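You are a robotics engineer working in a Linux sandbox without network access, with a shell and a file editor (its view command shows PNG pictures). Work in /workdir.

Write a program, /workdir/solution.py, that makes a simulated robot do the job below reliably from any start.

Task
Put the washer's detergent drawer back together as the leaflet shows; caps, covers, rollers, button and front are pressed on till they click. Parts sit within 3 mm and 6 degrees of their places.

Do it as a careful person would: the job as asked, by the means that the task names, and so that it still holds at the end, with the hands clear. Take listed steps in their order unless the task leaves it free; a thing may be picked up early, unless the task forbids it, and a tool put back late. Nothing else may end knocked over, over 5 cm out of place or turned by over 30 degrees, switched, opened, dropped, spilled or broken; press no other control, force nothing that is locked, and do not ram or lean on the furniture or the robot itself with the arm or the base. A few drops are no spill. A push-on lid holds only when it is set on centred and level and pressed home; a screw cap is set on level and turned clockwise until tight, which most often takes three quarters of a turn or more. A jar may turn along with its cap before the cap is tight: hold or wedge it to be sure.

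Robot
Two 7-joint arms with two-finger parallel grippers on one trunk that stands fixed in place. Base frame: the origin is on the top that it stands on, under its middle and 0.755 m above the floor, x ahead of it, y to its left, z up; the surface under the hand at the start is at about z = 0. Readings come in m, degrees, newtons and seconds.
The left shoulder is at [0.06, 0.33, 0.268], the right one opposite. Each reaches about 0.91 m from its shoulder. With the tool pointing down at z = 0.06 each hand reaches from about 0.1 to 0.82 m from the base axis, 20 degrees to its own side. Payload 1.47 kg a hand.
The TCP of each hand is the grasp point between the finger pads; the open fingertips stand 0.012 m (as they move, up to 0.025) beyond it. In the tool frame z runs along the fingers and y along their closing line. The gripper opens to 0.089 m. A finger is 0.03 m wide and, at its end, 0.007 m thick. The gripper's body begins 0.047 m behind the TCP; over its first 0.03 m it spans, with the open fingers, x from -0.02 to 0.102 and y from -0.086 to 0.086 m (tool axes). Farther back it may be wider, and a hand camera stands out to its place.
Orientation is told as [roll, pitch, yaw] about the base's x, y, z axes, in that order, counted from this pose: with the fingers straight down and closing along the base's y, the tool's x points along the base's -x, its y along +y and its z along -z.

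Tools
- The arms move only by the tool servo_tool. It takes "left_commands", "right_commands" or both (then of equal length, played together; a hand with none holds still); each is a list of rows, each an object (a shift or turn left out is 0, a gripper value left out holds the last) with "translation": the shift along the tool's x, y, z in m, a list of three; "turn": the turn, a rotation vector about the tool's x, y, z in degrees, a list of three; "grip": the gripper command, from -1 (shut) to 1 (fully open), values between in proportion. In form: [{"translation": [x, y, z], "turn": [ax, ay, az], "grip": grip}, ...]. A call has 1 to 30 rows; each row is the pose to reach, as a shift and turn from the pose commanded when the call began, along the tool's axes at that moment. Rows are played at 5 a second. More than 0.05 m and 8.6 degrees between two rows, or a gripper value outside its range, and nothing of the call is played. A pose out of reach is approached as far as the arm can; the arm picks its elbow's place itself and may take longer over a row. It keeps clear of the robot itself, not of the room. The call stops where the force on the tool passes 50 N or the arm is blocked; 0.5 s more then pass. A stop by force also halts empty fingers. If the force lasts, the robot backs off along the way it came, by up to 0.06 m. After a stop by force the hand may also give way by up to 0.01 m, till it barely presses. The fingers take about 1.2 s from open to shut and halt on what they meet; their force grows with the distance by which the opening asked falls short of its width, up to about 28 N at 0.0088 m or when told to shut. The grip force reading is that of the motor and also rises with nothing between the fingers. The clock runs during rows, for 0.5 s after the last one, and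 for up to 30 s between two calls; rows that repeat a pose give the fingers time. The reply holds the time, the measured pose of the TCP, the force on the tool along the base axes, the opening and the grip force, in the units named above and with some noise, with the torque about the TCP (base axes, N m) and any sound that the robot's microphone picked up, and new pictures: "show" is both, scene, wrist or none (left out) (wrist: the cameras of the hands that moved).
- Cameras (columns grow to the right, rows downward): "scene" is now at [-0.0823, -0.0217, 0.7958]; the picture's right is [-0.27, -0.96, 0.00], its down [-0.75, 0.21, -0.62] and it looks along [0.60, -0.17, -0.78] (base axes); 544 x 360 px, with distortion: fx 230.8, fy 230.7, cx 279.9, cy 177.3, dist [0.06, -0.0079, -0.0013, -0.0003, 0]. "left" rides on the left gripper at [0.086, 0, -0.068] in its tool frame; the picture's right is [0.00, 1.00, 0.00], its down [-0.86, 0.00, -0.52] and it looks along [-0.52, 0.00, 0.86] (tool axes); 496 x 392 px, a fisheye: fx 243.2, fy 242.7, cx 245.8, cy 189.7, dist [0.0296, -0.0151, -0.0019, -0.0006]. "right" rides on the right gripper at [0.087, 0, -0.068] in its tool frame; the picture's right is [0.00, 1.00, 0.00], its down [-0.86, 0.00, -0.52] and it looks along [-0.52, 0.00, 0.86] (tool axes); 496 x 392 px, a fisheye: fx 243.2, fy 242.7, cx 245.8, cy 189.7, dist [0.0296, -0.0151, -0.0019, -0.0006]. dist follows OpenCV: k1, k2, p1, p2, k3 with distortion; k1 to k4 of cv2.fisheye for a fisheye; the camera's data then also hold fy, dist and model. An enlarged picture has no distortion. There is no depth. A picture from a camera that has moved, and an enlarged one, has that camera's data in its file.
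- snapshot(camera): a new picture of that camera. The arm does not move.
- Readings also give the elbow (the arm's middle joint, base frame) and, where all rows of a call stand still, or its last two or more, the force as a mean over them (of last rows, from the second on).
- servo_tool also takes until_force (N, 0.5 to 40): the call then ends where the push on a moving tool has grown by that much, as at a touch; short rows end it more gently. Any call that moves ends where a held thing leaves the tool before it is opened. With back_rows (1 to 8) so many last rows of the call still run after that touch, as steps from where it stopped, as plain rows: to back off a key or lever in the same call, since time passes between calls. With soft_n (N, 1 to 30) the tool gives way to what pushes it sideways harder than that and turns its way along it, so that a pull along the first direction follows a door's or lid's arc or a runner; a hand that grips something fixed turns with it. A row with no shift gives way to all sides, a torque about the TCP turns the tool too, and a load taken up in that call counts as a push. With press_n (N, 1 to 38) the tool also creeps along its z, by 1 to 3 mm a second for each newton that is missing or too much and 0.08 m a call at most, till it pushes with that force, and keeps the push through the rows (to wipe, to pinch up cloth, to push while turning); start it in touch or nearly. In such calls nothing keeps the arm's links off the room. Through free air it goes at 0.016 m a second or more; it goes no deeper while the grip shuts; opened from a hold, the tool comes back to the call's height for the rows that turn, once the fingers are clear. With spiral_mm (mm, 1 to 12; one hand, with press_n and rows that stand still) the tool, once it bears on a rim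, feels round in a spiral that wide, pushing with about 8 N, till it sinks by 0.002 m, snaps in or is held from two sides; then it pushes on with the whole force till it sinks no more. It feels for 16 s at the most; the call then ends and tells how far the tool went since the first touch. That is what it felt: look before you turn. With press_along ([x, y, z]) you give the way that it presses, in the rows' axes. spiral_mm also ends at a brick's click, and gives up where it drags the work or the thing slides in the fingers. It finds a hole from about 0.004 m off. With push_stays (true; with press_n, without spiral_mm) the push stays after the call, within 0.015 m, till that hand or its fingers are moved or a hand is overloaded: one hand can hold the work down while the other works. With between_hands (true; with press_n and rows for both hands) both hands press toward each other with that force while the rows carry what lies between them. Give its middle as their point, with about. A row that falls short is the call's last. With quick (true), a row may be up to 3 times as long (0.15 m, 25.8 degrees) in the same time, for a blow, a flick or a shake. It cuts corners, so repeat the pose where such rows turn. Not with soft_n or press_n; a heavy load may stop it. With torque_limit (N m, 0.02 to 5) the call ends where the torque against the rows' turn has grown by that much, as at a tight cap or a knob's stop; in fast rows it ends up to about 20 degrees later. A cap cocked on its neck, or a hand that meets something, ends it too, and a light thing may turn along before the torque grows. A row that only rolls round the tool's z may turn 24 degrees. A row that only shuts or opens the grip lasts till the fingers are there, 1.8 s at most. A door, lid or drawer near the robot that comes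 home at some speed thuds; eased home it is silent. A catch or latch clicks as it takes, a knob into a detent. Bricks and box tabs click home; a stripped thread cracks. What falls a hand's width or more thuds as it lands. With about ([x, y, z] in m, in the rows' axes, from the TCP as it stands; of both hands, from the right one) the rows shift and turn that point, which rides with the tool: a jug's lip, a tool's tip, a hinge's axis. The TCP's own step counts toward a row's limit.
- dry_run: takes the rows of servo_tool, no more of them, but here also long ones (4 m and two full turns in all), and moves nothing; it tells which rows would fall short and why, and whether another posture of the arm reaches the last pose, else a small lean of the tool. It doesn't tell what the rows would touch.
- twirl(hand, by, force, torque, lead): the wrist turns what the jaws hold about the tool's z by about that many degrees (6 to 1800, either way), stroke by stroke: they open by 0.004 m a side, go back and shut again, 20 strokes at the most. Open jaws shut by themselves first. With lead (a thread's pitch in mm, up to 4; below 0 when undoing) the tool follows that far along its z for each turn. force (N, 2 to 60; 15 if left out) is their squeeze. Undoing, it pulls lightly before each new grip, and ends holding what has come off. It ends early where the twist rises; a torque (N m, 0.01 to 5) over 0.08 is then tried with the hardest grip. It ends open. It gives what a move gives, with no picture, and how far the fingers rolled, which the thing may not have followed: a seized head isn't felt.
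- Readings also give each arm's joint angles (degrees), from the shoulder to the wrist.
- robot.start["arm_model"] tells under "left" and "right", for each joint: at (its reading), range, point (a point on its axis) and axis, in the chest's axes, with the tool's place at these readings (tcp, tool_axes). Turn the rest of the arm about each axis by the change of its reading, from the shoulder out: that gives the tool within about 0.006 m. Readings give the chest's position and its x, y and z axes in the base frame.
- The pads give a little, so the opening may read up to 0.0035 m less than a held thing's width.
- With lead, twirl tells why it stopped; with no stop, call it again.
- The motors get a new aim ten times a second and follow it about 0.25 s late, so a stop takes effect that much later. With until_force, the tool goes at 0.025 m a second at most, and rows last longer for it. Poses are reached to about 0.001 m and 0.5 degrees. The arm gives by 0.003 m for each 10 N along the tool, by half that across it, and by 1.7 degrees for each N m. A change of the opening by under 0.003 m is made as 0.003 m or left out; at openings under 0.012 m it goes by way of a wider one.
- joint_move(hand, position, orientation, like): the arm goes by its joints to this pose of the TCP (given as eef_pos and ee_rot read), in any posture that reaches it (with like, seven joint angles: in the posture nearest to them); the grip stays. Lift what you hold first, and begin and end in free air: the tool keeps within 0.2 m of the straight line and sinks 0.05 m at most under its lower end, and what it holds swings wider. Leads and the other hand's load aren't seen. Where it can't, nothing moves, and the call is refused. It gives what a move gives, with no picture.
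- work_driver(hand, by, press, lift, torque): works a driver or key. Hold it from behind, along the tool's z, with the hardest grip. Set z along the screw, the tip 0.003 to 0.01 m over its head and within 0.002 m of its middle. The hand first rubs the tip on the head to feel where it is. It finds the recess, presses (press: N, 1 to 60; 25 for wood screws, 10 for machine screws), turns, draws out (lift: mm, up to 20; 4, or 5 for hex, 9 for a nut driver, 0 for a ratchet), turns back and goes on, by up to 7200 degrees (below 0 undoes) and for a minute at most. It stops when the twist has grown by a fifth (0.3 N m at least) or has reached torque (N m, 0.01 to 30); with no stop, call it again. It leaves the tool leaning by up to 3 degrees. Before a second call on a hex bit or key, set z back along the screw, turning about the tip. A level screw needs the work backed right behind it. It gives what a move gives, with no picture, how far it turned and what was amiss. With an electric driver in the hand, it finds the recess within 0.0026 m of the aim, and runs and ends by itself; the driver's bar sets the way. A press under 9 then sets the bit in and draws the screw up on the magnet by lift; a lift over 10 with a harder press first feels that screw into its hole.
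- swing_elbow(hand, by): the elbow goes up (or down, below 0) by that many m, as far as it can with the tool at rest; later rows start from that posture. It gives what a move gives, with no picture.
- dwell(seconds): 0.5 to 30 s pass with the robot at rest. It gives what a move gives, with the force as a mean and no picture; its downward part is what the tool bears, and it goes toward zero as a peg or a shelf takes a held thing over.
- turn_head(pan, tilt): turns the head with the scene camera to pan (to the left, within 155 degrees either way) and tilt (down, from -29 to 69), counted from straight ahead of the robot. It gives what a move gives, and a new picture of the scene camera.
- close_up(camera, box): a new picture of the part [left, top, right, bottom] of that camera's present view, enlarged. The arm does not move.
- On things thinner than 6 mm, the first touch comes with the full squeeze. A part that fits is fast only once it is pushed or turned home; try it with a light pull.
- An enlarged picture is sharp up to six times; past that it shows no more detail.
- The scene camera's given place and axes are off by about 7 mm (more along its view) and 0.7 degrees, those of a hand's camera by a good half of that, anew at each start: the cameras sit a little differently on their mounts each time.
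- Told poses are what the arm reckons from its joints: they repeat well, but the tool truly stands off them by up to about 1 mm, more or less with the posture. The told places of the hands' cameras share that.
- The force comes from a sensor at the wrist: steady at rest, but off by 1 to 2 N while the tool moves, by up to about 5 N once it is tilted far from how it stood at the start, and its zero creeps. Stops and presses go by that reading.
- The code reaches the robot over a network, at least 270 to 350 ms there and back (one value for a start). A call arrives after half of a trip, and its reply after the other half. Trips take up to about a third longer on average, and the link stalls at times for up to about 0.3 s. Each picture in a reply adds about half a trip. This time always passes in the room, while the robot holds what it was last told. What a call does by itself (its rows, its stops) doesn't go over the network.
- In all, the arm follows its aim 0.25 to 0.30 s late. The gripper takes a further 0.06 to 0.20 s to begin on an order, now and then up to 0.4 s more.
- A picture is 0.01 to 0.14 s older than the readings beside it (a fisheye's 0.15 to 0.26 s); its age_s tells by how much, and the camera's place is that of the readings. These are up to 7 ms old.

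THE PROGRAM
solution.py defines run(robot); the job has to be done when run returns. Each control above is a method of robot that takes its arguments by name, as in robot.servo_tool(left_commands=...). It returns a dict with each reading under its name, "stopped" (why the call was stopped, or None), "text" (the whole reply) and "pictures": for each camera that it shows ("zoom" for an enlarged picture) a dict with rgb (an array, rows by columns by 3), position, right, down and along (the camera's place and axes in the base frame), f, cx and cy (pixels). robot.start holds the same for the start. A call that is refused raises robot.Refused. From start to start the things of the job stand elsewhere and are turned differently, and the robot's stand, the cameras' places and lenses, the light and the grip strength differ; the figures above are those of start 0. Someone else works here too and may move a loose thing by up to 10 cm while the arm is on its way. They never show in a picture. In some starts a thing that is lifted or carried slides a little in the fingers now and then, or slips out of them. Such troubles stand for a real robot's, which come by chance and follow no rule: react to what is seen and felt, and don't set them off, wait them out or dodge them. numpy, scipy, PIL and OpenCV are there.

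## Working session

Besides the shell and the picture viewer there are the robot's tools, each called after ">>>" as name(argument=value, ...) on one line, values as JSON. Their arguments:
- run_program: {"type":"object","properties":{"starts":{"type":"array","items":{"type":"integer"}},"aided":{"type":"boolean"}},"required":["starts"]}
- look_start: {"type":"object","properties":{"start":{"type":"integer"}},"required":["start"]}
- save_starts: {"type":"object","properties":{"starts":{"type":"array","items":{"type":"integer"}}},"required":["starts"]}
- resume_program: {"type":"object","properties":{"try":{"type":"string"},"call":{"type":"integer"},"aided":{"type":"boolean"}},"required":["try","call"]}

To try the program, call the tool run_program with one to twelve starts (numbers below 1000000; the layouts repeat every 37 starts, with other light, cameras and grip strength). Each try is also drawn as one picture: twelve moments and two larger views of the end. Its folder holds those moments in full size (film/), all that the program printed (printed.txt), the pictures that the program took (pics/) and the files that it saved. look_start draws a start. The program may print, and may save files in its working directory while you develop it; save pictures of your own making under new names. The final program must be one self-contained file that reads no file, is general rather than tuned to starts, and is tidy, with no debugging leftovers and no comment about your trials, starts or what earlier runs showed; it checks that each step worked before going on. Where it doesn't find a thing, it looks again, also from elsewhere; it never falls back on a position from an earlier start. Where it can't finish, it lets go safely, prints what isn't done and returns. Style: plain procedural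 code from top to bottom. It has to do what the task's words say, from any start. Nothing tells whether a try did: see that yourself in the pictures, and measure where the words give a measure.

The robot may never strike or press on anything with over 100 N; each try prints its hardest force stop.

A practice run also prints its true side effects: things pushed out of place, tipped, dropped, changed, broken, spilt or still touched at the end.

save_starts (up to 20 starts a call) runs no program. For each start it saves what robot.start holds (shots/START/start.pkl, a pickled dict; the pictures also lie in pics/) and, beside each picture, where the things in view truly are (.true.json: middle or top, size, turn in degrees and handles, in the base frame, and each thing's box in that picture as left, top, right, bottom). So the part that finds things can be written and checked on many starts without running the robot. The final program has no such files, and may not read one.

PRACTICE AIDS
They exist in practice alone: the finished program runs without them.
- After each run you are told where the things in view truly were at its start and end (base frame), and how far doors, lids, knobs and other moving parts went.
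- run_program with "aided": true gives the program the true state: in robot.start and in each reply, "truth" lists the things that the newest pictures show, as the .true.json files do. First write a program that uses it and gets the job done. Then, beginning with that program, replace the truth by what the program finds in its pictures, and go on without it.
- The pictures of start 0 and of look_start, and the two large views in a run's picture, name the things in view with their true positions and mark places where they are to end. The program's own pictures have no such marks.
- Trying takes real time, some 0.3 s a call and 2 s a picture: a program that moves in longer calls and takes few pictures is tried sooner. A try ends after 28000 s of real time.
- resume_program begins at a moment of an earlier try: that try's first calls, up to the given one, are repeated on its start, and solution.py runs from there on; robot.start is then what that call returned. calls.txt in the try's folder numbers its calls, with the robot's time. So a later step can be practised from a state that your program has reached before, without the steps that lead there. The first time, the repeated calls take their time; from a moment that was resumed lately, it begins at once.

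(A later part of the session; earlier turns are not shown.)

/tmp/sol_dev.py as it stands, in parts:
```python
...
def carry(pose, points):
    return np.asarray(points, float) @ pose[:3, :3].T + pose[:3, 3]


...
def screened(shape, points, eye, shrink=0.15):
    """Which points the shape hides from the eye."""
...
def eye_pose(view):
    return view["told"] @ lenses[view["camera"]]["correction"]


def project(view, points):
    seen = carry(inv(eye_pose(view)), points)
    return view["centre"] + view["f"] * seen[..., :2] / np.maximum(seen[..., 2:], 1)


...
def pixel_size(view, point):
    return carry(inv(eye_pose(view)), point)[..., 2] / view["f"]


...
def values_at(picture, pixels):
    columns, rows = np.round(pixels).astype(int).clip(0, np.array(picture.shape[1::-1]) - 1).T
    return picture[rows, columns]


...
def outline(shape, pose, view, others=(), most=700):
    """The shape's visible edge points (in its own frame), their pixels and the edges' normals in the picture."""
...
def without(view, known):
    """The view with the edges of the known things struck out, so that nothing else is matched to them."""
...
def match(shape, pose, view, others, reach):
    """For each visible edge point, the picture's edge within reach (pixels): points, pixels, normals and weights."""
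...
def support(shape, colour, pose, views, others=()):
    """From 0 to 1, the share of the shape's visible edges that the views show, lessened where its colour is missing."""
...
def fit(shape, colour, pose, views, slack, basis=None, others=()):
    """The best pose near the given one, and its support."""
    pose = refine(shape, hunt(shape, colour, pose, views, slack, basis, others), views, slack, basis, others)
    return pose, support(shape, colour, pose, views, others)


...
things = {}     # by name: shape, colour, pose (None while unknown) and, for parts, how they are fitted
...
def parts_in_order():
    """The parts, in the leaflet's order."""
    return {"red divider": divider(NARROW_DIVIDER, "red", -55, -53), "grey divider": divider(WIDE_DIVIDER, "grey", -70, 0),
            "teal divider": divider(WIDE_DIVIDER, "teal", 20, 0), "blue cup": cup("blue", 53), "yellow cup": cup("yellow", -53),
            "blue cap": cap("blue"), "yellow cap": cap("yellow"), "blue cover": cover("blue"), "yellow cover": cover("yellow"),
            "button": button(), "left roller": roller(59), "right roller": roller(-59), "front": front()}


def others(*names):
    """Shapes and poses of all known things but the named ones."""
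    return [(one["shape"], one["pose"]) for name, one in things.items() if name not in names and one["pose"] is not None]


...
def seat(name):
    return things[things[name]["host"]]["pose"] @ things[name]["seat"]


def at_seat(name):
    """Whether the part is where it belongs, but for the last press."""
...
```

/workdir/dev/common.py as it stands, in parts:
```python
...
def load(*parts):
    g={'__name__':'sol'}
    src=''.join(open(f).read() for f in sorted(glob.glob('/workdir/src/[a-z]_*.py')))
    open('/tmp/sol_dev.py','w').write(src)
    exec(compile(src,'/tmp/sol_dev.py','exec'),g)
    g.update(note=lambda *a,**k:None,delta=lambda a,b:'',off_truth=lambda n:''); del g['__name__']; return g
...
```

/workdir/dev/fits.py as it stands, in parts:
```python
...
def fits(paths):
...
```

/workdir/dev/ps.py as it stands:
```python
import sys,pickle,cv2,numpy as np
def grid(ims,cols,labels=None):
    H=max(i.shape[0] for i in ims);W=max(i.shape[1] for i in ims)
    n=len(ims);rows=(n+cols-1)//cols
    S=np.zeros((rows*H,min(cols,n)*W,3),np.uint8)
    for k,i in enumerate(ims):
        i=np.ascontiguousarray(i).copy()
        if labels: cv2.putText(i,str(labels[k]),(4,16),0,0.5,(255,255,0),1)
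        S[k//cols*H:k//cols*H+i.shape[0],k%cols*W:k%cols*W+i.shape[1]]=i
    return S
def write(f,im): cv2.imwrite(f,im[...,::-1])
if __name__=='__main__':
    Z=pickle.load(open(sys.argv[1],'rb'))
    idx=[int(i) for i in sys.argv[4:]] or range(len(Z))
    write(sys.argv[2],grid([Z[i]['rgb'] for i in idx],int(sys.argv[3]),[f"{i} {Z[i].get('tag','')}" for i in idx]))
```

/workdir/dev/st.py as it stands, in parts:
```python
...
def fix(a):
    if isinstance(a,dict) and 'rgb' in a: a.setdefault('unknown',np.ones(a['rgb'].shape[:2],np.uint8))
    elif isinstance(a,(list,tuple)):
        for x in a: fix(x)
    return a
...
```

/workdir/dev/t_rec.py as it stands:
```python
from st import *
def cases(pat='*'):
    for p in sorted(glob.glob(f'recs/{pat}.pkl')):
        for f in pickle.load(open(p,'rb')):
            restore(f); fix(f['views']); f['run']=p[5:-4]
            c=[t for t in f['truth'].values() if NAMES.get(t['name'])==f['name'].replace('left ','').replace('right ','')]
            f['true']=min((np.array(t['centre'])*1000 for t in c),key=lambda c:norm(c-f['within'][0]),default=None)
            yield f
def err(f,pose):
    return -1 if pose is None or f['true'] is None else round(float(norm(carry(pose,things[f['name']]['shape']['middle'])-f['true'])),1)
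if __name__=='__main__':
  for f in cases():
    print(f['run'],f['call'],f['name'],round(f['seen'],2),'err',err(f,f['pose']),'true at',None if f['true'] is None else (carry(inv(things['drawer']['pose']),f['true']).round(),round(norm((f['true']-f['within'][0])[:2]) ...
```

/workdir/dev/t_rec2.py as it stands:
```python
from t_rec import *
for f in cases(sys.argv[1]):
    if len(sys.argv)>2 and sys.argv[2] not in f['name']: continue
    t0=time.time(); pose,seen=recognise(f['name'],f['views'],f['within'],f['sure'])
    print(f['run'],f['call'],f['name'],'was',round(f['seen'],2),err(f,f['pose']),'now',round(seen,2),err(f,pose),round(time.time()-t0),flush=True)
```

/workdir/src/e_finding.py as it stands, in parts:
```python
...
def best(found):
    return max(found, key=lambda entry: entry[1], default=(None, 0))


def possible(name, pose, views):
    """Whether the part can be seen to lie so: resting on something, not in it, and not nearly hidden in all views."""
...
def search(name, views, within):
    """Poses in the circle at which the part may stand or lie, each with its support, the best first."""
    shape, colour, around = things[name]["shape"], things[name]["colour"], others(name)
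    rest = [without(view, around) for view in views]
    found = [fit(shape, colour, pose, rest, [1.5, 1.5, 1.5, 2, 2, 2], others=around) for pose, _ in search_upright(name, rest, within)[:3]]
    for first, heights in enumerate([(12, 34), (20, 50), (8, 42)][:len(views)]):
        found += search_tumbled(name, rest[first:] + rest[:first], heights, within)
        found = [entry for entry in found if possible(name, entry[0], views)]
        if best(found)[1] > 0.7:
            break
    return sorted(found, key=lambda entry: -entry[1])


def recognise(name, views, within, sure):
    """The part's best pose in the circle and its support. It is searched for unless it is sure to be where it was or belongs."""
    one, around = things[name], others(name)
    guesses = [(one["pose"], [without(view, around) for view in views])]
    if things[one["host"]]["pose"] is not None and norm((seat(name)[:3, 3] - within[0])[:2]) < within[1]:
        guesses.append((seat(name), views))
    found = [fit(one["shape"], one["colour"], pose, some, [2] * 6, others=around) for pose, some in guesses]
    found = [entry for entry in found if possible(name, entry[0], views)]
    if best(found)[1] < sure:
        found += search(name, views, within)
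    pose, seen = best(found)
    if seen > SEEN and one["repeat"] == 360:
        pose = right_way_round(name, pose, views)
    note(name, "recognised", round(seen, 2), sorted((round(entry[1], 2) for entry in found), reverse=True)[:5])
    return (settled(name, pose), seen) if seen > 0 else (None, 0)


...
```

```bash
cd /workdir; cat src/a_shapes.py
```

```text
"""Puts the washer's detergent drawer back together.

Lengths are in mm, angles in degrees, and poses are 4 x 4 matrices in the robot's base frame.
Every thing is found by laying a model of its edges over the camera pictures. A check that fails
raises RuntimeError; the part is then looked for again, and its step is repeated.
"""
from itertools import islice

import cv2
import numpy as np
from numpy.linalg import inv, norm
from scipy.spatial import cKDTree
from scipy.spatial.transform import Rotation

# ---------------------------------------------------------------------------------- frames

X, Y, Z = np.eye(3)


def frame(at=(0, 0, 0), turn=(0, 0, 0)):
    """The pose (or stack of poses) with this origin and this rotation vector."""
    at, turn = np.asarray(at, float), np.asarray(turn, float)
    pose = np.zeros(np.broadcast_shapes(at.shape, turn.shape)[:-1] + (4, 4))
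    pose[..., :3, :3] = Rotation.from_rotvec(turn, degrees=True).as_matrix()
    pose[..., :3, 3] = at
    pose[..., 3, 3] = 1
    return pose


def spin(angle):
    return frame(turn=angle * Z)


def carry(pose, points):
    return np.asarray(points, float) @ pose[:3, :3].T + pose[:3, 3]


def raised(pose, height):
    return frame(height * Z) @ pose


def turn_of(pose):
    return Rotation.from_matrix(pose[:3, :3]).as_rotvec(degrees=True)


def yaw_of(pose):
    return np.degrees(np.arctan2(pose[1, 0], pose[0, 0]))


def tilt_of(pose):
    return np.degrees(np.arccos(np.clip(pose[2, 2], -1, 1)))


def angle_between(a, b):
    return np.degrees(np.arccos(np.clip(unit(a) @ unit(b), -1, 1)))


def aligning(a, b):
    """The shortest turn that takes the direction a to b."""
    axis = np.cross(a, b)
    return frame(turn=angle_between(a, b) * unit(axis if norm(axis) > 1e-6 else np.cross(a, X + 2 * Y)))


def about(point, motion):
    """The motion with its turn taken about this point."""
    return frame(point) @ motion @ frame(-np.asarray(point))


def bearing(angle):
    return np.array([np.cos(np.radians(angle)), np.sin(np.radians(angle)), 0])


def unit(vectors):
    return vectors / np.maximum(norm(vectors, axis=-1, keepdims=True), 1e-9)


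# ---------------------------------------------------------------------------------- shapes


def box(x0, x1, y0, y1, z0, z1):
    return [min(x0, x1), min(y0, y1), z0], [max(x0, x1), max(y0, y1), z1]


def drum(x, y, radius, z0, z1, top_radius=None):
    return x, y, radius, top_radius or radius, z0, z1


def inside(shape, points, margin=0.0):
    """Which points lie in the shape grown by the margin."""
    points = points[:, None]
    low, high = shape["boxes"][:, 0] - margin, shape["boxes"][:, 1] + margin
    x, y, r0, r1, z0, z1 = shape["drums"].T
    z = points[..., 2]
    radius = r0 + (r1 - r0) * np.clip((z - z0) / (z1 - z0), 0, 1) + margin
    in_drum = (np.hypot(points[..., 0] - x, points[..., 1] - y) < radius) & (z > z0 - margin) & (z < z1 + margin)
    return ((points > low) & (points < high)).all(2).any(1) | in_drum.any(1)


def screened(shape, points, eye, shrink=0.15):
    """Which points the shape hides from the eye."""
    ray = eye - points
    ray = np.where(np.abs(ray) < 1e-6, 1e-6, ray)[:, None]
    points = points[:, None]
    a, b = (shape["boxes"][:, 0] + shrink - points) / ray, (shape["boxes"][:, 1] - shrink - points) / ray
    enter, leave = np.minimum(a, b).max(2), np.maximum(a, b).min(2)
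    hidden = ((enter < leave) & (leave > 0) & (enter < 1)).any(1)
    x, y, r0, r1, z0, z1 = shape["drums"].T
    dx, dy = points[..., 0] - x, points[..., 1] - y
    square, mixed = ray[..., 0] ** 2 + ray[..., 1] ** 2, dx * ray[..., 0] + dy * ray[..., 1]
    gap = mixed ** 2 - square * (dx ** 2 + dy ** 2 - (np.minimum(r0, r1) - shrink) ** 2)
    root = np.sqrt(np.maximum(gap, 0))
    a, b = (z0 + shrink - points[..., 2]) / ray[..., 2], (z1 - shrink - points[..., 2]) / ray[..., 2]
    enter = np.maximum((-mixed - root) / square, np.minimum(a, b))
    leave = np.minimum((-mixed + root) / square, np.maximum(a, b))
    return hidden | ((gap > 0) & (enter < leave) & (leave > 0) & (enter < 1)).any(1)


def steps(start, end, step):
    count = max(1, int(round(abs(end - start) / step)))
    return start + (np.arange(count) + 0.5) * (end - start) / count


def solid(boxes=(), drums=(), rings=(), step=1.5):
    """A shape made of boxes and upright drums, with points along its outer edges and on its skin."""
    shape = {"boxes": np.array(boxes, float).reshape(-1, 2, 3), "drums": np.array(drums, float).reshape(-1, 6)}
    points, along, skin = [], [], []
    for corners in shape["boxes"]:
        for axis in range(3):
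            a, b = (axis + 1) % 3, (axis + 2) % 3
            run = steps(*corners[:, axis], step)
            across = [0.2 * (i * np.eye(3)[a] + j * np.eye(3)[b]) for i in (-1, 1) for j in (-1, 1)]
            for at_a in corners[:, a]:
                for at_b in corners[:, b]:
                    edge = np.zeros((len(run), 3))
                    edge[:, axis], edge[:, a], edge[:, b] = run, at_a, at_b
                    edge = edge[sum(inside(shape, edge + shift).astype(int) for shift in across) == 1]
                    points.append(edge)
                    along.append(np.tile(np.eye(3)[axis], (len(edge), 1)))
        spans = [np.linspace(low, high, 2 + int((high - low) / (3 * step))) for low, high in corners.T]
        skin.append(np.stack(np.meshgrid(*spans), -1).reshape(-1, 3))
    circles = list(rings)
    for x, y, r0, r1, z0, z1 in shape["drums"]:
        circles += [(x, y, r0, z0), (x, y, r1, z1)]
        skin += [[x, y, z] + r0 * bearing(angle)[None] for z in np.linspace(z0, z1, 2 + int((z1 - z0) / (3 * step)))
                 for angle in range(0, 360, 30)]
    for x, y, radius, z in dict.fromkeys(circles):
        outward = np.array([bearing(angle) for angle in steps(0, 360, 57 * step / max(radius, 5))])
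        edge = [x, y, z] + radius * outward
        if (x, y, radius, z) not in rings:
            free = ~inside(shape, edge + 0.3 * outward, 0.05)
            edge, outward = edge[free], outward[free]
        points.append(edge)
        along.append(np.cross(Z, outward))
    skin = np.vstack(skin)
    shape.update(points=np.vstack(points), along=np.vstack(along), step=step, skin=skin[~inside(shape, skin, -0.3)],
                 middle=(skin.min(0) + skin.max(0)) / 2, radius=norm(np.ptp(skin, axis=0)) / 2)
    return shape


def walls(length, width, height, thick, floor):
    return [box(-length, length, -width, width, 0, floor)] + [
        wall for side in (-1, 1) for wall in (box(-length, length, side * width, side * (width - thick), 0, height),
                                              box(side * length, side * (length - thick), -width, width, 0, height))]


def drawer_shape():
    """The drawer: x runs toward its front, y to the left."""
    boxes, drums = walls(100, 78, 42, 3, 4) + [box(100, 123, -70, 70, 0, 4.5)], []
    for side in (-1, 1):
        boxes += [box(-100, 100, 28 * side, 31 * side, 0, 42), box(-8, -5, 31 * side, 75 * side, 0, 30),
                  box(-129, -100, 44 * side, 74 * side, 0, 23.5)]
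        for x, y, foot, top in (-116, 59 * side, 23.5, 39), (112, 55 * side, 4, 34):
            drums += [drum(x, y, 4, foot, top - 2), drum(x, y, 4, top - 2, top, 2.5)]
        for x, y, half in (-70, 0, 28), (20, 0, 28), (-55, -53, 22):
            for rib in (-1, 1):
                span = y + side * half, y + side * (half - 4)
                boxes += [box(x + 1.9 * rib, x + 4.9 * rib, *span, 3, 38), box(x + 3.7 * rib, x + 4.9 * rib, *span, 3, 42)]
    drums += [drum(-65, 53, 11, 3, 33), drum(-65, 53, 5, 33, 45), drum(-65, 53, 5, 45, 47, 3.5)]
    return solid(boxes, drums, step=2)


def divider_shape(half):
    return solid([box(-1.5, 1.5, -half, half, 4, 38), box(-1.5, 1.5, 3 - half, half - 3, 0, 4),
                  box(-1.5, 1.5, -12.8, 12.8, 38, 60)], step=1)


DRAWER = drawer_shape()
NARROW_DIVIDER, WIDE_DIVIDER = divider_shape(21.15), divider_shape(27.15)
CUP = solid(walls(50, 21.4, 52, 2.4, 2.4) + [box(-6, -3.6, -19, 19, 41, 52)],
            [drum(-28, 0, 5, 2.4, 40), drum(-28, 0, 5, 40, 42, 3.5)])
CAP = solid(drums=[drum(0, 0, 9, 0, 60.5), drum(0, 0, 9, 60.5, 62, 7.5)], rings=[(0, 0, 9.05, 39.5), (0, 0, 5.6, 0)], step=1)
COVER = solid([box(-25, 25, -18.5, 18.5, 0, 7), box(-28, 28, -21.5, 21.5, 7, 9.5), box(-15, 15, -2, 2, 9.5, 26)], step=1)
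BUTTON = solid(drums=[drum(0, 0, 11, 0, 17.6), drum(0, 0, 15, 17.6, 26.7), drum(0, 0, 15, 26.7, 28, 13.6)], step=1)
ROLLER = solid(drums=[drum(0, 0, 12, 0, 14)], rings=[(0, 0, 5.3, 0), (0, 0, 5.3, 14)], step=1)
FRONT = solid([box(-11, 11, -88, 88, 0, 70)], step=2)
TRAY = solid(walls(115, 130, 11, 4, 5), step=2)
HOLDER = solid([box(-6, 6, -16, 16, 0, 12)])
LEAFLET = solid([box(-150, 150, -210, 210, -4, 0)], step=5)


def fingertip(width):
    """How far the fingertips stand beyond the TCP at this opening."""
    return np.sqrt(55 ** 2 - (width / 2 - 8.9) ** 2) - 29.7


def hand_boxes(width):
    """The body, camera, fingers and knuckles of a hand, in its tool frame."""
    tip, boxes = fingertip(width), [box(-20, 20, -50, 50, -80, -47), box(-42, 42, -52, 52, -290, -80), box(20, 102, -22, 22, -110, -47)]
    for side in (-1, 1):
        for thick, begin, end in (7, 0, 13), (13, 13, 36), (22, 36, 52), (38, 52, 66), (46, 66, 90):
            boxes.append(box(-15, 15, side * width / 2, side * (width / 2 + thick), tip - end, tip - begin))
    return boxes
```

```bash
cd /workdir; ls runs | tail -25; ls runs/033* | head -20; cat dev/fits.py dev/common.py; du -sh runs; df -h . | tail -1
```

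```text
030_start25
030_start4
030_start9
031_start12
032_start12
033_start1000
033_start1001
033_start1002
033_start1004
033_start1005
033_start1006
033_start1007
033_start1009
033_start1010
033_start1011
033_start1015
033_start1017
034_start0
034_start14
034_start21
034_start8
035_start19
035_start29
035_start34
035_start5
runs/033_start1000:
calls.pkl
calls.txt
d001.png
d002.png
d003.png
d004.png
d005.png
d006.png
d007.png
d008.png
d009.png
d010.png
d011.png
d012.png
d013.png
d014.png
d015.png
d016.png
d017.png
from common import *
G=load();globals().update(G)
def fits(paths):
    for p in paths:
        s,c,F=pickle.load(open(p,'rb'))
        for f in F:
            things.clear(); things.update(parts_in_order(),drawer=thing(DRAWER,'white',360))
            for n,q in f['poses'].items():
                if n not in things: things[n]=thing(TRAY if 'tray' in n else LEAFLET if 'leaf' in n else HOLDER,'green',180)
                things[n]['pose']=q
            for k,l in f['lenses'].items(): lenses[k]=l
            f['run']=p.split('/')[-2]; yield f
if __name__=='__main__':
  S={}
  for f in fits(glob.glob('/tmp/rp/*/calls.pkl')):
    n=f['name']; o=things[n]
    if f['seen']<0.15: continue
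    for v in f['views']:
        inner=probes(o['shape'],f['pose'],v,others(n))[2]
        if len(inner)<12: continue
        c,r=np.round(project(v,inner)).astype(int).clip(0,np.array(v['rgb'].shape[1::-1])-1).T
        hsv=cv2.cvtColor(smooth(v)/np.float32(255*lenses[v['camera']]['white']),cv2.COLOR_RGB2HSV)[r,c]; hsv[:,0]=(hsv[:,0]+60)%360-60
        S.setdefault((o['colour'],v['camera'],f['held']),[]).append(np.r_[np.median(hsv,0),likeness(v,o['colour'])[r,c].mean(),support(o['shape'],o['colour'],f['pose'],[v],others(n))])
  for k in sorted(S):
    a=np.array(S[k]); print(k,len(a),' '.join('%s %.2f..%.2f'%(n,a[:,i].min(),a[:,i].max()) for i,n in enumerate(('h','s','v','like','sup'))))
import sys,pickle,glob,time
import numpy as np,cv2
from ps import grid,write
def load(*parts):
    g={'__name__':'sol'}
    src=''.join(open(f).read() for f in sorted(glob.glob('/workdir/src/[a-z]_*.py')))
    open('/tmp/sol_dev.py','w').write(src)
    exec(compile(src,'/tmp/sol_dev.py','exec'),g)
    g.update(note=lambda *a,**k:None,delta=lambda a,b:'',off_truth=lambda n:''); del g['__name__']; return g
NAMES={'detergent drawer':'drawer','liquid gate':'teal divider','powder baffle':'grey divider','prewash divider':'red divider','bleach cup':'yellow cup','softener cup':'blue cup','yellow siphon cap':'yellow cap','blue siphon cap':'blue cap','yellow cup cover':'yellow cover','blue cup cover':'blue cover','guide roller':'roller','release button':'button','drawer front panel':'front'}
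def true_poses(G,truth):
    out=[]
    for t in truth:
        if t['name'] in NAMES:
            n=NAMES[t['name']]
            T=G['frame']((t['centre'][0]*1000,t['centre'][1]*1000,t['foot_top_z'][0]*1000),(0,0,t['yaw']-90))
            if n=='drawer': T=T@G['frame']((3,0,0))
            out.append((n,T,t))
    return out
11G	runs
/dev/vda        252G   14G   68G  17% /
```

```bash
cd /workdir; cat src/f_plans.py src/b_arms.py
```

```text
# ---------------------------------------------------------------------------------- planning


def roomy(width):
    """The least opening at which the fingers pass a thing of this width."""
    return max(12, width + 6)


def floor_under(pose, width):
    """The height of the higher of the floors under the two fingertips."""
    return max(floor_at(carry(pose, (0, side * (width / 2 + 4), fingertip(width)))) for side in (-1, 1))


def take_cost(name, take, width, around, own):
    """How awkward it is to take the part at this tool pose; None if it can't be done."""
    if not (reaches(take) and reaches(raised(take, 100))):
        return None
    if clearance(take, width + 1, own) < 0 or clearance(take, roomy(width), own) < 0:
        return None
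    room = min(clearance(take, gape, around) for gape in (width, roomy(width)))
    way = (raised(drawn_back(take, 28), height) for height in (0, 20, 45))
    if room < 0.5 or any(clearance(pose, roomy(width), np.vstack([around, own])) < 0.5 for pose in way):
        return None
    return max(0, 6 - room) + 8 * sum(offset(take, missed) < 25 for missed in things[name]["missed"]) + twist_cost(take)


def twist_cost(pose):
    """How far the wrist is from the middle of its ranges."""
    return abs(stance(HAND, pose)[6] - outward(HAND, pose[:3, 3]) - 180) / 90 + lean_of(pose) / 25


def surroundings(name):
    """Points on the things near the part, and on the part itself."""
    around = obstacles(name)
    return around[norm(around - centre(name), axis=1) < 400], carry(things[name]["pose"], things[name]["shape"]["skin"])


def usual_holds(name):
    """Ways to take the part from above by its proper grip: cost, hold and width."""
    one, points = things[name], surroundings(name)
    tips, yaw, width = one["grip"]
    for turn in range(0, 360, 180 if one["repeat"] else 15):
        for shift in (-4, 4) if one["shape"] is ROLLER else (0,):
            hold = tool_pose(tips, yaw + turn) @ frame((shift, 0, -fingertip(width)))
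            take = one["pose"] @ hold
            if lean_of(take) < 40 and lowest(take, width) > floor_under(take, width) + 0.5:
                cost = take_cost(name, take, width, *points)
                if cost is not None:
                    yield cost, hold, width


def pinch_holds(name):
    """All other ways to take the part as it lies: cost, hold and width."""
    one, points = things[name], surroundings(name)
    for axis, corners in one["pinches"]:
        corners, spans = np.array(corners), [steps(low, high, 1) for low, high in zip(*corners)]
        width, spans[axis] = np.ptp(corners[:, axis]), [corners[:, axis].mean()]
        face = np.stack(np.meshgrid(*spans), -1).reshape(-1, 3)
        for turn in range(0, 360, 30 if axis == 1 and not one["repeat"] else 360):
            pose = one["pose"] @ spin(turn)
            for closing in pose[:3, axis] * [[1], [-1]][:2 if one["repeat"] or axis == 2 else 1]:
                if abs(closing[2]) < (0.7 if one["repeat"] or axis == 2 else 0.3):
                    attitude, down = np.eye(4), unit(closing[2] * closing - Z)
                    attitude[:3, :3] = np.c_[np.cross(closing, down), closing, down]
                    for lean in 0, 15, -15, 25, -25, 35, -35, 45, 55, 65:
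                        yield from pinches_along(name, attitude @ frame(turn=lean * Y), carry(pose, face), width, points)


def pinches_along(name, attitude, face, width, points):
    """For a few lines of approach at this attitude of the tool, the deepest pinch on the face: cost, hold and width."""
    across, sideways, along = (face @ attitude[:3, :3]).T
    for line in across.mean() + np.array([0, -1, 1, -2, 2]) * max(6.5, np.ptp(across) / 5):
        between = np.abs(across - line) < 14.5
        if not between.any():
            continue
        for depth in 22, 14, 8, 4:
            take = attitude @ frame((line, sideways[0], along[between].min() + depth - fingertip(width)))
            sunk = max(0, floor_under(take, width) + 0.4 - min(lowest(take, width), lowest(take, roomy(width)))) / -take[2, 2]
            take, bite = drawn_back(take, sunk), depth - sunk
            pad = face[between & (along < along[between].min() + bite)]
            cost = take_cost(name, take, width, *points) if len(pad) >= 5 and bite > 1.9 else None
            if cost is not None:
                lever = norm(pad.mean(0) - centre(name)) * things[name]["shape"]["radius"] / 1200
                yield cost + 12 / np.sqrt(len(pad)) + lever + max(0, 6 - bite) / 2, inv(things[name]["pose"]) @ take, width
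                break


def release_height(name, put, width, around):
    """How far over its seat the fingers have to let the part go; None if they can't bring it far enough."""
    heights = range(0, 5 if name == "front" else max(5, things[name]["entry"] - 14), 2)
    return next((height for height in heights if all(clearance(raised(put, height + more), roomy(width), around) > 1 for more in (0, 15))), None)


def fitting_plan(name, holds):
    """The best of the holds with which the part can be fitted: hold, width, and its turn on its seat. None if there is none."""
    one, target, around, options = things[name], seat(name), obstacles(name), []
    for cost, hold, width in holds:
        for turned in (spin(turn) for turn in range(0, 360, one["repeat"] or 15)):
            put = target @ turned @ hold
            if lean_of(put) < (46 if one["gape"] is None else 27) and reaches(put) and reaches(raised(put, 80)):
                swing = abs(stance(HAND, put)[6] - stance(HAND, one["pose"] @ hold)[6])
                options.append((cost + twist_cost(put) + lean_of(put) / 15 + swing / 120, hold, width, turned))
    plans = []
    for cost, hold, width, turned in sorted(options, key=lambda option: option[0])[:1500]:
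        if plans and cost > min(plan[0] for plan in plans):
            break
        put = target @ turned @ hold
        short = release_height(name, put, width, around)
        if short is not None:
            plans.append((cost + short / 5 + 2 * max(0, 2.5 - clearance(raised(put, short), roomy(width), around)), hold, width, turned))
    return min(plans, key=lambda plan: plan[0])[1:] if plans else None


def ways_to_rest(name, hold, width):
    """How the part can be set down from this hold: cost and its pose with the floor at z = 0. The nearer to upright, the cheaper."""
    shape = things[name]["shape"]
    for upward, turns, give in things[name]["rests"]:
        pose = aligning(upward, Z) @ frame(-shape["middle"])
        lean = lean_of(pose @ hold)
        tilt = min(give, max(0, lean - 25))
        pose = frame(turn=tilt * unit(np.cross((pose @ hold)[:3, 2], -Z))) @ pose
        pose = raised(pose, -carry(pose, shape["skin"])[:, 2].min())
        if lean - tilt < 66 and lowest(pose @ hold, roomy(width)) > 0.3:
            yield 30 * turns + (lean - tilt) / 12 + tilt / 8, pose


def free_spots(name):
    """Places on the trays and between them, the nearest and roomiest first, and a search tree of what stands around."""
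    trays = [pose for shape, pose in others() if shape is TRAY] + [things["drawer"]["pose"]]
    corners = np.vstack([carry(pose, [(x, y, 0) for x in (-100, 100) for y in (-115, 115)]) for pose in trays])
    spots = np.stack(np.meshgrid(*[steps(low, high, 8) for low, high in zip(corners.min(0), corners.max(0))]), -1).reshape(-1, 3)
    spots = spots[(np.abs(carry(inv(trays[-1]), spots)) > [130, 80, 1]).any(1)]
    tree = cKDTree(obstacles(name)[:, :2])
    room = tree.query(spots[:, :2])[0]
    order = np.argsort(norm(spots - centre(name), axis=1) / 8 - np.minimum(room, 75))
    chosen = []
    for spot in spots[order][room[order] > 30]:
        if all(norm(spot - other) > 25 for other in chosen) and reaches(tool_pose(spot + 120 * Z, outward(HAND, spot) + 180)):
            chosen.append(spot)
    return [spot + floor_at(spot) * Z for spot in chosen[:50]], tree


def place_to_rest(name, hold, width, resting, spots, tree, around):
    """The part's pose on the best free spot at which it can be set down in this way; None if there is none."""
    one, options = things[name], []
    before = stance(HAND, one["pose"] @ hold)[6]
    for rank, spot in enumerate(spots):
        for pose in (frame(spot, yaw * Z) @ resting for yaw in range(0, 360, 30)):
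            put = pose @ hold
            if reaches(put) and reaches(raised(put, 100)):
                pointing_away = max(0, pose[:3, 2] @ bearing(outward(HAND, spot)))
                options.append((rank / 10 + twist_cost(put) + abs(stance(HAND, put)[6] - before) / 90 + 4 * pointing_away, pose))
    for _, pose in sorted(options, key=lambda option: option[0]):
        if tree.query(carry(pose, one["shape"]["skin"][::5])[:, :2])[0].min() > 10 and all(
                clearance(drawn_back(pose @ hold, back), width + 12, around) > 3 for back in (0, 28)):
            return pose
    return None


def props(name):
    """Poses at which a divider leans on a wall in the drawer, with its tab standing out over the rim."""
    for x, wall, way in (60, 28, 1), (46, 31, -1), (46, 75, 1), (60, -28, -1), (46, -31, 1), (46, -75, -1):
        for tilt in 22, 29, 36:
            pose = things["drawer"]["pose"] @ frame((x, wall, 42), -way * tilt * X) @ frame((0, -1.5 * way, -38 / np.cos(np.radians(tilt))))
            skin = carry(pose @ spin(90), things[name]["shape"]["skin"])
            if not any(inside(shape, carry(inv(place), skin), 4).any() for shape, place in others(name, "drawer")):
                yield from (pose @ spin(90), pose @ spin(270))


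def propping_plans(name, holds):
    """Ways to take a divider and prop it up, the best first: hold, width and its pose when it is let go."""
    around, plans = obstacles(name), []
    options = [(cost + twist_cost(pose @ hold) + abs(tilt_of(pose) - 27) / 10, hold, width, pose) for pose in props(name)
               for cost, hold, width in holds if lean_of(pose @ hold) < 66 and lowest(pose @ hold, width) > 5]
    for cost, hold, width, pose in sorted(options, key=lambda option: option[0]):
        put = pose @ hold
        if len(plans) < 40 and reaches(put):
            clear = (drop for drop in range(3, 34, 6) if all(
                clearance(raised(near, drop), roomy(width), around) > 2 for near in (put, raised(put, 15), drawn_back(put, 28))))
            plans += [(cost + drop / 3, hold, width, raised(pose, drop)) for drop in islice(clear, 1)]
    return [plan[1:] for plan in sorted(plans, key=lambda plan: plan[0])]


def resting_plans(name, holds):
    """Ways to take the part and set it down nearer to upright, the best first: hold, width and its pose then."""
    if "divider" in name:
        yield from propping_plans(name, holds)
    options = [(cost + more, hold, width, resting) for cost, hold, width in holds for more, resting in ways_to_rest(name, hold, width)]
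    spots, tree = free_spots(name)
    around, hopeless = obstacles(name), []
    for _, hold, width, resting in sorted(options, key=lambda option: option[0]):
        if len(hopeless) < 40 and all(offset(resting @ hold, other) > 12 for other in hopeless):
            pose = place_to_rest(name, hold, width, resting, spots, tree, around)
            if pose is not None:
                yield hold, width, pose
            hopeless.append(resting @ hold)


def ways_out(name):
    """Shifts along the floor that push the part into nothing, first those that take it away from tall things and the table's edges."""
    around, own = surroundings(name)
    tree, options = cKDTree(around[around[:, 2] > min(own[:, 2].max(), 42) - 8, :2]), []
    for angle in range(0, 360, 20):
        shifts = np.outer(np.arange(0, 41, 10), bearing(angle))
        sunk = [sum(inside(shape, carry(inv(pose), own[::2] + shift), -0.5).sum() for shape, pose in others(name)) for shift in shifts]
        for shift in shifts[np.maximum.accumulate(sunk) <= sunk[0] + 2][1:]:
            room = np.sort(tree.query((own + shift)[:, :2])[0])[:len(own) // 10].mean()
            options.append((abs((centre(name) + shift - centre("drawer"))[0]) / 6 - room, shift))
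    return [shift for _, shift in sorted(options, key=lambda option: option[0])]


def dragging_plan(name):
    """The tool pose at which the shut fingers bear on the part, and the shift by which to draw it. None if there is none."""
    around, own = surroundings(name)
    tops = own[np.argsort(norm((own - centre(name))[:, :2], axis=1))[:len(own) // 6]]
    poses = [tool_pose(np.r_[centre(name)[:2], tops[:, 2].max() + fingertip(0)], yaw) for yaw in range(0, 360, 15)]
    poses = sorted((pose for pose in poses if reaches(pose) and clearance(pose, 0, around) > 1), key=twist_cost)
    return next(((pose, shift) for shift in ways_out(name) for pose in poses
                 if all(clearance(frame(share * shift) @ pose, 0, around) > 1 for share in (0.5, 1))), None)


# ---------------------------------------------------------------------------------- arms

SHOULDER = {"left": np.array([60, 330, 268.0]), "right": np.array([60, -330, 268.0])}
FINGERS_DOWN = np.diag([-1.0, 1, -1, 1])
FULL_WIDTH = 88.8
HAND = "right"  # the one that fits the parts

link = {}       # the robot and its latest readings
aims = {}       # the pose that each hand is commanded to
lenses = {}     # for each camera: a whole picture, its told place, the correction to that, and its colour cast


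def ask(name, **arguments):
    reply = getattr(link["robot"], name)(**arguments)
    link.update(reply)
    link["clicks"] += "snap" in str(reply.get("heard"))
    return reply


def tool(hand):
    pose = frame(1000 * np.array(link[hand + "_eef_pos"]))
    pose[:3, :3] = Rotation.from_euler("xyz", link[hand + "_ee_rot"], degrees=True).as_matrix()
    return pose @ FINGERS_DOWN


def opening(hand):
    return 1000 * link[hand + "_width"]


def tool_pose(at, yaw, lean=0):
    """Fingers down, turned by the yaw, then leaning their tips toward the camera's side."""
    return frame(at) @ spin(yaw) @ frame(turn=lean * Y) @ FINGERS_DOWN


def outward(hand, at):
    return np.degrees(np.arctan2(at[1] - SHOULDER[hand][1], at[0] - SHOULDER[hand][0]))


def stance(hand, pose):
    """A tool pose as place, lean and yaw, the yaw counted so that no path crosses the wrist's stop."""
    axis = np.cross(-Z, pose[:3, 2])
    lean = unit(axis) * np.degrees(np.arctan2(norm(axis), -pose[2, 2]))
    stop = outward(hand, pose[:3, 3])
    yaw = (yaw_of(frame(turn=-lean) @ pose @ FINGERS_DOWN) - stop) % 360 + stop
    return np.r_[pose[:3, 3], lean, yaw]


def lean_of(pose):
    return angle_between(pose[:3, 2], -Z)


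def drawn_back(pose, distance):
    return pose @ frame(-distance * Z)


def wrist(hand, pose):
    """The middle of the wrist, which sits beside the tool's axis, toward the shoulder."""
    arm = SHOULDER[hand] - carry(pose, -247 * Z)
    return SHOULDER[hand] - arm + 76 * unit(arm - (arm @ pose[:3, 2]) * pose[:3, 2])


def raised_elbow(hand, pose):
    """Where the elbow is at this tool pose if it is as high as it can be."""
    upper_arm, forearm, arm = 297, 352, wrist(hand, pose) - SHOULDER[hand]
    along = min(upper_arm, (upper_arm ** 2 - forearm ** 2 + arm @ arm) / (2 * norm(arm)))
    return SHOULDER[hand] + along * unit(arm) + np.sqrt(upper_arm ** 2 - along ** 2) * unit(Z * (arm @ arm) - arm[2] * arm)


def grip_value(width):
    return float(np.clip(2 * width / FULL_WIDTH - 1, -1, 1))


def route(hand, start, goals, pace=35, rest=0):
    """Poses at most pace mm apart that lead through the goals, with rest more at each."""
    path, here = [], stance(hand, start)
    for goal in goals:
        change = stance(hand, goal) - here
        count = int(max(1, np.ceil(norm(change[:3]) / pace), np.ceil((norm(change[3:6]) + abs(change[6])) / min(8, 2 * pace))))
        for step in here + change * np.arange(1, count + 1)[:, None] / count:
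            path.append(frame(step[:3], step[3:6]) @ spin(step[6]) @ FINGERS_DOWN)
        path += path[-1:] * rest
        here = here + change
    return path


def rows_for(hand, path):
    return [{"translation": (step[:3, 3] / 1000).tolist(), "turn": turn_of(step).tolist()} for step in inv(aims[hand]) @ np.array(path)]


def passable(hand, *goals):
    """Whether the arm could follow the tool through the goals."""
    path = route(hand, aims[hand], goals)
    rows = rows_for(hand, path[::-1 - len(path) // 30][::-1])
    return "fall short" not in link["robot"].dry_run(**{hand + "_commands": rows})["text"]


def play(paths, width=None, **options):
    """Takes each hand along its list of poses. Returns whether that was ended by the touch that the options ask for."""
    while any(paths.values()):
        count = min(next((i for i, pose in enumerate(path[:30]) if norm(turn_of(inv(aims[hand]) @ pose)) > 165), min(30, len(path)))
                    for hand, path in paths.items())
        commands = {hand + "_commands": rows_for(hand, path[:count]) for hand, path in paths.items()}
        for rows in commands.values() if width is not None else []:
            rows[0]["grip"] = grip_value(width)
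        stopped = ask("servo_tool", **commands, **options)["stopped"]
        if not stopped and "out of reach" in link["text"] and any(offset(path[count - 1], tool(hand)) > 4 for hand, path in paths.items()):
            stopped = "the arm has fallen short"
        touched = "as much as was asked" in str(stopped)
        for hand, path in paths.items():
            aims[hand] = halted_at(hand, [aims[hand]] + path[:count]) if touched else tool(hand) if stopped else path[count - 1]
        if touched:
            return True
        if stopped:
            raise RuntimeError(stopped)
        paths = {hand: path[count:] for hand, path in paths.items()}
    return False


def move(hand, *goals, pace=35, rest=1, **options):
    return play({hand: route(hand, aims[hand], goals, pace, rest)}, **options)


def halted_at(hand, path):
    """Where a stop has left the commanded pose: on the path, abreast of the tool."""
    between = [a @ frame(share * (inv(a) @ b)[:3, 3], share * turn_of(inv(a) @ b))
               for a, b in zip(path, path[1:]) for share in np.linspace(0, 1, 21)]
    nearest = min(between, key=lambda pose: offset(pose, tool(hand)))
    return nearest if offset(nearest, tool(hand)) < 4 else tool(hand)


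def offset(pose, other):
    return norm(pose[:3, 3] - other[:3, 3]) + norm(turn_of(inv(pose) @ other))


def trim_aim(hand):
    """In free air the tool stands at its commanded pose, so their difference is an error in the reckoning."""
    error = inv(aims[hand]) @ tool(hand)
    share = 0.3 if offset(np.eye(4), error) < 2 else 1
    aims[hand] = aims[hand] @ frame(share * error[:3, 3], share * turn_of(error))


def force(hand):
    return np.array(link[hand + "_contact_force"])


def set_fingers(hand, width):
    ask("servo_tool", **{hand + "_commands": [{"grip": grip_value(width)}] * 3})


def unfold(hand, at):
    """Brings the arm into its elbow-up posture, with the camera on the far side of the hand."""
    swing = outward(hand, at) * (1 if hand == "right" else -1)
    ask("joint_move", hand=hand, position=(np.array(at) / 1000).tolist(), orientation=[0, 0, 180],
        like=[swing, 0, 0, 90, 0, 90, swing])
    aims[hand] = tool(hand)


# ---------------------------------------------------------------------------------- pictures


def camera_pose(picture):
    pose = frame(1000 * np.array(picture["position"]))
    pose[:3, :3] = Rotation.from_matrix(np.c_[picture["right"], picture["down"], picture["along"]]).as_matrix()
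    return pose


def robot_parts():
    """Shapes and poses of the hands and arms, for what they hide."""
    parts = []
    for hand in SHOULDER:
        pose = tool(hand)
        parts.append(({"boxes": np.array(hand_boxes(opening(hand))), "drums": np.zeros((0, 6))}, pose))
        joints = [SHOULDER[hand] * [1, 1, 0], SHOULDER[hand], 1000 * np.array(link[hand + "_elbow"]), carry(pose, -247 * Z)]
        for a, b in zip(joints, joints[1:]):
            limb = frame(a)
            limb[:3, :3] = Rotation.align_vectors([b - a], [Z])[0].as_matrix()
            parts.append(({"boxes": np.zeros((0, 2, 3)), "drums": np.array([drum(0, 0, 80, -50, norm(b - a) + 50)])}, limb))
    return parts


def look(camera, point, radius):
    """A close-up of the ball around the point."""
    lens = lenses[camera]
    whole = lens["picture"]
    ray = carry(inv((tool(camera) if camera in SHOULDER else np.eye(4)) @ lens["place"] @ lens["correction"]), point)
    spread = np.arctan2(norm(ray[:2]), ray[2]) + np.arctan(radius / norm(ray)) * np.array([-1, 1])
    if whole["model"] != "fisheye":
        spread = np.tan(spread.clip(-1.2, 1.2))
    spread = whole["f"] * spread * (1 + whole["dist"][0] * spread ** 2 + whole["dist"][1] * spread ** 4)
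    half = np.clip(np.ptp(spread) / 2, 42, 150)
    size = np.array(whole["rgb"].shape[1::-1])
    middle = np.clip([whole["cx"], whole["cy"]] + spread.mean() * unit(ray[:2]), half, size - half)
    corners = [int(value) for value in np.r_[middle - half, middle + half]]
    picture = ask("close_up", camera=camera, box=corners)["pictures"]["zoom"]
    rgb = np.asarray(picture["rgb"])
    return {"rgb": rgb, "f": picture["f"], "centre": np.array([picture["cx"], picture["cy"]]), "told": camera_pose(picture),
            "camera": camera, "robot": robot_parts(), "unknown": np.ones(rgb.shape[:2], np.uint8)}


def viewpoint(point, distance, yaw, slant, lean=0):
    """The tool pose from which the camera sees the point at this distance and slant from the vertical."""
    pose = tool_pose((0, 0, 0), yaw, lean)
    eye = point + distance * (np.cos(np.radians(slant)) * Z - np.sin(np.radians(slant)) * bearing(yaw))
    return frame(eye - carry(pose, lenses[HAND]["place"][:3, 3])) @ pose


def connect(robot):
    link.clear()
    link.update(robot.start, robot=robot, clicks=0)
    aims.update({hand: tool(hand) for hand in SHOULDER})
    pictures = dict(robot.start["pictures"], **ask("turn_head", pan=-16, tilt=52)["pictures"])
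    for camera, picture in pictures.items():
        lenses[camera] = {"picture": picture, "place": inv(aims.get(camera, np.eye(4))) @ camera_pose(picture),
                          "correction": np.eye(4), "white": np.array([1.1, 1, 0.9])}
```

```bash
cd /workdir/dev; cat > t_thru.py <<'EOF'
from fits import *
from st import fix
def shown(shape,pose,view,around):
    near = max(1, 0.5 / pixel_size(view, carry(pose, shape["middle"])))
    points, pixels, _, weights = match(shape, pose, view, around, 2.5 * near)
    if not len(points): return points, np.zeros(0)
    miss = norm(pixels - project(view, carry(pose, points)), axis=1)
    return carry(pose,points), np.minimum(1, 2 * weights) * (miss < near)
def through(name,pose,views):
    one=things[name]; host=things[one['host']]; out=[]
    for v in views:
        pts,ok=shown(host['shape'],host['pose'],v,others(name,one['host']))
        if len(pts):
            eye=carry(inv(pose),eye_pose(v)[:3,3])
            out+=list(ok[screened(one['shape'],carry(inv(pose),pts),eye,1.0)])
    return (round(float(np.mean(out)),2) if out else -1),len(out)
def own(name,pose,views):
    one=things[name]; out=[]
    for v in views:
        r=without(v,others(name))
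        pts,ok=shown(one['shape'],pose,r,others(name))
        if len(pts): out+=list(ok[values_at(r['unknown'],project(v,pts))>0])
    return (round(float(np.mean(out)),2) if out else -1),len(out)
if __name__=='__main__':
  order=list(parts_in_order()); R=[]
  for p in sorted(glob.glob(sys.argv[1])):
    for f in fits([p]):
        n=f['name']
        if f['held'] or n not in order or things[things[n]['host']]['pose'] is None: continue
        things[n]['pose']=f['pose']; fix(f['views'])
        if not at_seat(n) or f['seen']<0.3: continue
        v=f['views']
        R.append((n,1,len(v),f['seen'],*through(n,f['pose'],v),*own(n,f['pose'],v),f['run'],f['call']))
        if len(v)<3:
          for m in order[order.index(n)+1:][:2]:
            if things[m]['pose'] is not None and not at_seat(m) and (things[m]['host']=='drawer' or at_seat(things[m]['host'])):
                pose,seen=fit(things[m]['shape'],things[m]['colour'],seat(m),v,[2]*6,others=others(m))
                if seen>0.05: R.append((m,0,len(v),seen,*through(m,pose,v),*own(m,pose,v),f['run'],f['call']))
  pickle.dump(R,open(sys.argv[2],'wb'))
EOF
(python3 t_thru.py '../runs/033_start100*/calls.pkl' /tmp/r1.pkl & python3 t_thru.py '../runs/033_start101*/calls.pkl' /tmp/r2.pkl; wait) 2>&1 | tail; cat > t_thru2.py <<'EOF'
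import pickle,numpy as np
R=pickle.load(open('/tmp/r1.pkl','rb'))+pickle.load(open('/tmp/r2.pkl','rb'))
for k in sorted({(r[0].split()[-1],r[1]) for r in R}):
    a=np.array([r[3:8] for r in R if (r[0].split()[-1],r[1])==k])
    print(k,len(a),' | '.join('%s %.2f %.2f %.2f'%(n,a[:,i].min(),np.median(a[:,i]),a[:,i].max()) for i,n in enumerate(('seen','thru','n','own','n'))))
EOF
python3 t_thru2.py
```

```text
('button', 1) 24 seen 0.67 0.78 0.89 | thru 0.04 0.15 0.21 | n 41.00 62.50 71.00 | own 0.73 0.77 0.88 | n 175.00 418.50 566.00
('cap', 0) 48 seen 0.21 0.28 0.42 | thru 0.52 0.77 0.89 | n 89.00 145.00 167.00 | own 0.03 0.14 0.35 | n 176.00 256.00 359.00
('cap', 1) 48 seen 0.70 0.80 0.89 | thru 0.03 0.17 0.28 | n 82.00 182.50 263.00 | own 0.70 0.81 0.92 | n 186.00 448.50 693.00
('cover', 0) 48 seen 0.36 0.52 0.68 | thru 0.15 0.64 1.00 | n 7.00 123.00 318.00 | own 0.00 0.09 0.31 | n 63.00 212.00 362.00
('cover', 1) 48 seen 0.58 0.69 0.83 | thru 0.01 0.10 0.23 | n 220.00 300.50 525.00 | own 0.43 0.67 0.86 | n 171.00 334.00 566.00
('cup', 0) 22 seen 0.08 0.10 0.25 | thru 0.70 0.88 1.00 | n 11.00 84.00 139.00 | own 0.08 0.17 0.24 | n 137.00 734.50 932.00
('cup', 1) 48 seen 0.50 0.77 0.88 | thru 0.06 0.28 0.46 | n 37.00 58.00 108.00 | own 0.41 0.81 0.94 | n 347.00 739.50 949.00
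('divider', 0) 12 seen 0.20 0.33 0.46 | thru 0.62 0.80 0.97 | n 22.00 32.50 48.00 | own 0.04 0.12 0.20 | n 203.00 242.00 298.00
('divider', 1) 72 seen 0.66 0.80 0.93 | thru 0.00 0.28 0.62 | n 22.00 44.00 67.00 | own 0.65 0.81 0.94 | n 169.00 348.50 551.00
('front', 0) 6 seen 0.05 0.15 0.79 | thru -1.00 0.00 1.00 | n 0.00 1.50 11.00 | own 0.13 0.26 0.65 | n 24.00 34.00 111.00
('front', 1) 24 seen 0.69 0.82 0.89 | thru 0.02 0.10 0.17 | n 94.00 114.50 144.00 | own 0.73 0.82 0.90 | n 357.00 589.50 849.00
('roller', 0) 37 seen 0.07 0.30 0.45 | thru -1.00 0.83 1.00 | n 0.00 15.00 46.00 | own 0.15 0.27 0.50 | n 26.00 195.00 262.00
('roller', 1) 48 seen 0.61 0.76 0.90 | thru 0.12 0.40 0.55 | n 22.00 39.50 60.00 | own 0.71 0.87 0.93 | n 122.00 249.00 293.00
```

```bash
cd /workdir; python3 - <<'EOF'
p='src/e_finding.py'; s=open(p).read()
old=s[s.index('def recognise('):s.index('    found = [entry for entry in found if possible(name, entry[0], views)]\n    if best(found)[1] < sure:')]
new='''def recognise(name, views, within, sure):
    """The part's best pose in the circle and its support. It is searched for unless it is sure to be where it was or belongs."""
    one, around = things[name], others(name)
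    shape, colour, rest = one["shape"], one["colour"], [without(view, around) for view in views]
    found = [fit(shape, colour, one["pose"], rest, [2] * 6, others=around)]
    if things[one["host"]]["pose"] is not None and norm((seat(name)[:3, 3] - within[0])[:2]) < within[1]:
        # On its seat many of its edges fall on those of its host; only the others tell whether it is there.
        pose, seen = fit(shape, colour, seat(name), views, [2] * 6, others=around)
        telling = np.concatenate([values_at(view["unknown"], outline(shape, pose, view, around)[1]) for view in rest])
        found.append((pose, min(seen, support(shape, colour, pose, rest, around) * len(telling) / (1 + telling.sum()))))
'''
open(p,'w').write(s.replace(old,new))
EOF
cd dev; (python3 t_rec2.py 035_start19 cover | head -6 & python3 t_rec2.py 035_start34 cover; wait)
```

```text
035_start34 411 blue cover was 0.61 130.5 now 0.53 1.6 39
035_start34 426 blue cover was 0.5 130.9 now 0.22 131.5 28
035_start34 441 blue cover was 0.51 130.8 now 0.22 131.5 30
035_start34 456 blue cover was 0.5 131.0 now 0.2 132.1 29
035_start19 233 blue cover was 0.71 1.2 now 0.71 1.2 15
035_start19 257 blue cover was 0.76 1.0 now 0.76 1.0 13
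035_start19 312 yellow cover was 0.59 179.8 now 0.28 176.2 26
035_start19 328 yellow cover was 0.55 180.0 now 0.24 169.1 28
035_start19 344 yellow cover was 0.58 179.9 now 0.28 177.1 30
035_start19 360 yellow cover was 0.54 179.7 now 0.34 175.7 30
035_start34 471 blue cover was 0.53 130.9 now 0.22 133.2 31
035_start34 486 blue cover was 0.49 130.7 now 0.21 132.6 31
035_start34 497 blue cover was 0.69 1.4 now 0.69 1.4 34
035_start34 552 yellow cover was 0.78 1.5 now 0.78 1.5 13Traceback (most recent call last):
  File "/workdir/dev/t_rec2.py", line 5, in <module>
    print(f['run'],f['call'],f['name'],'was',round(f['seen'],2),err(f,f['pose']),'now',round(seen,2),err(f,pose),round(time.time()-t0),flush=True)
    ~~~~~^^^^^^^^^^^^^^^^^^^^^^^^^^^^^^^^^^^^^^^^^^^^^^^^^^^^^^^^^^^^^^^^^^^^^^^^^^^^^^^^^^^^^^^^^^^^^^^^^^^^^^^^^^^^^^^^^^^^^^^^^^^^^^^^^^^^^^^^^
BrokenPipeError: [Errno 32] Broken pipe
Exception ignored on flushing sys.stdout:
BrokenPipeError: [Errno 32] Broken pipe
```

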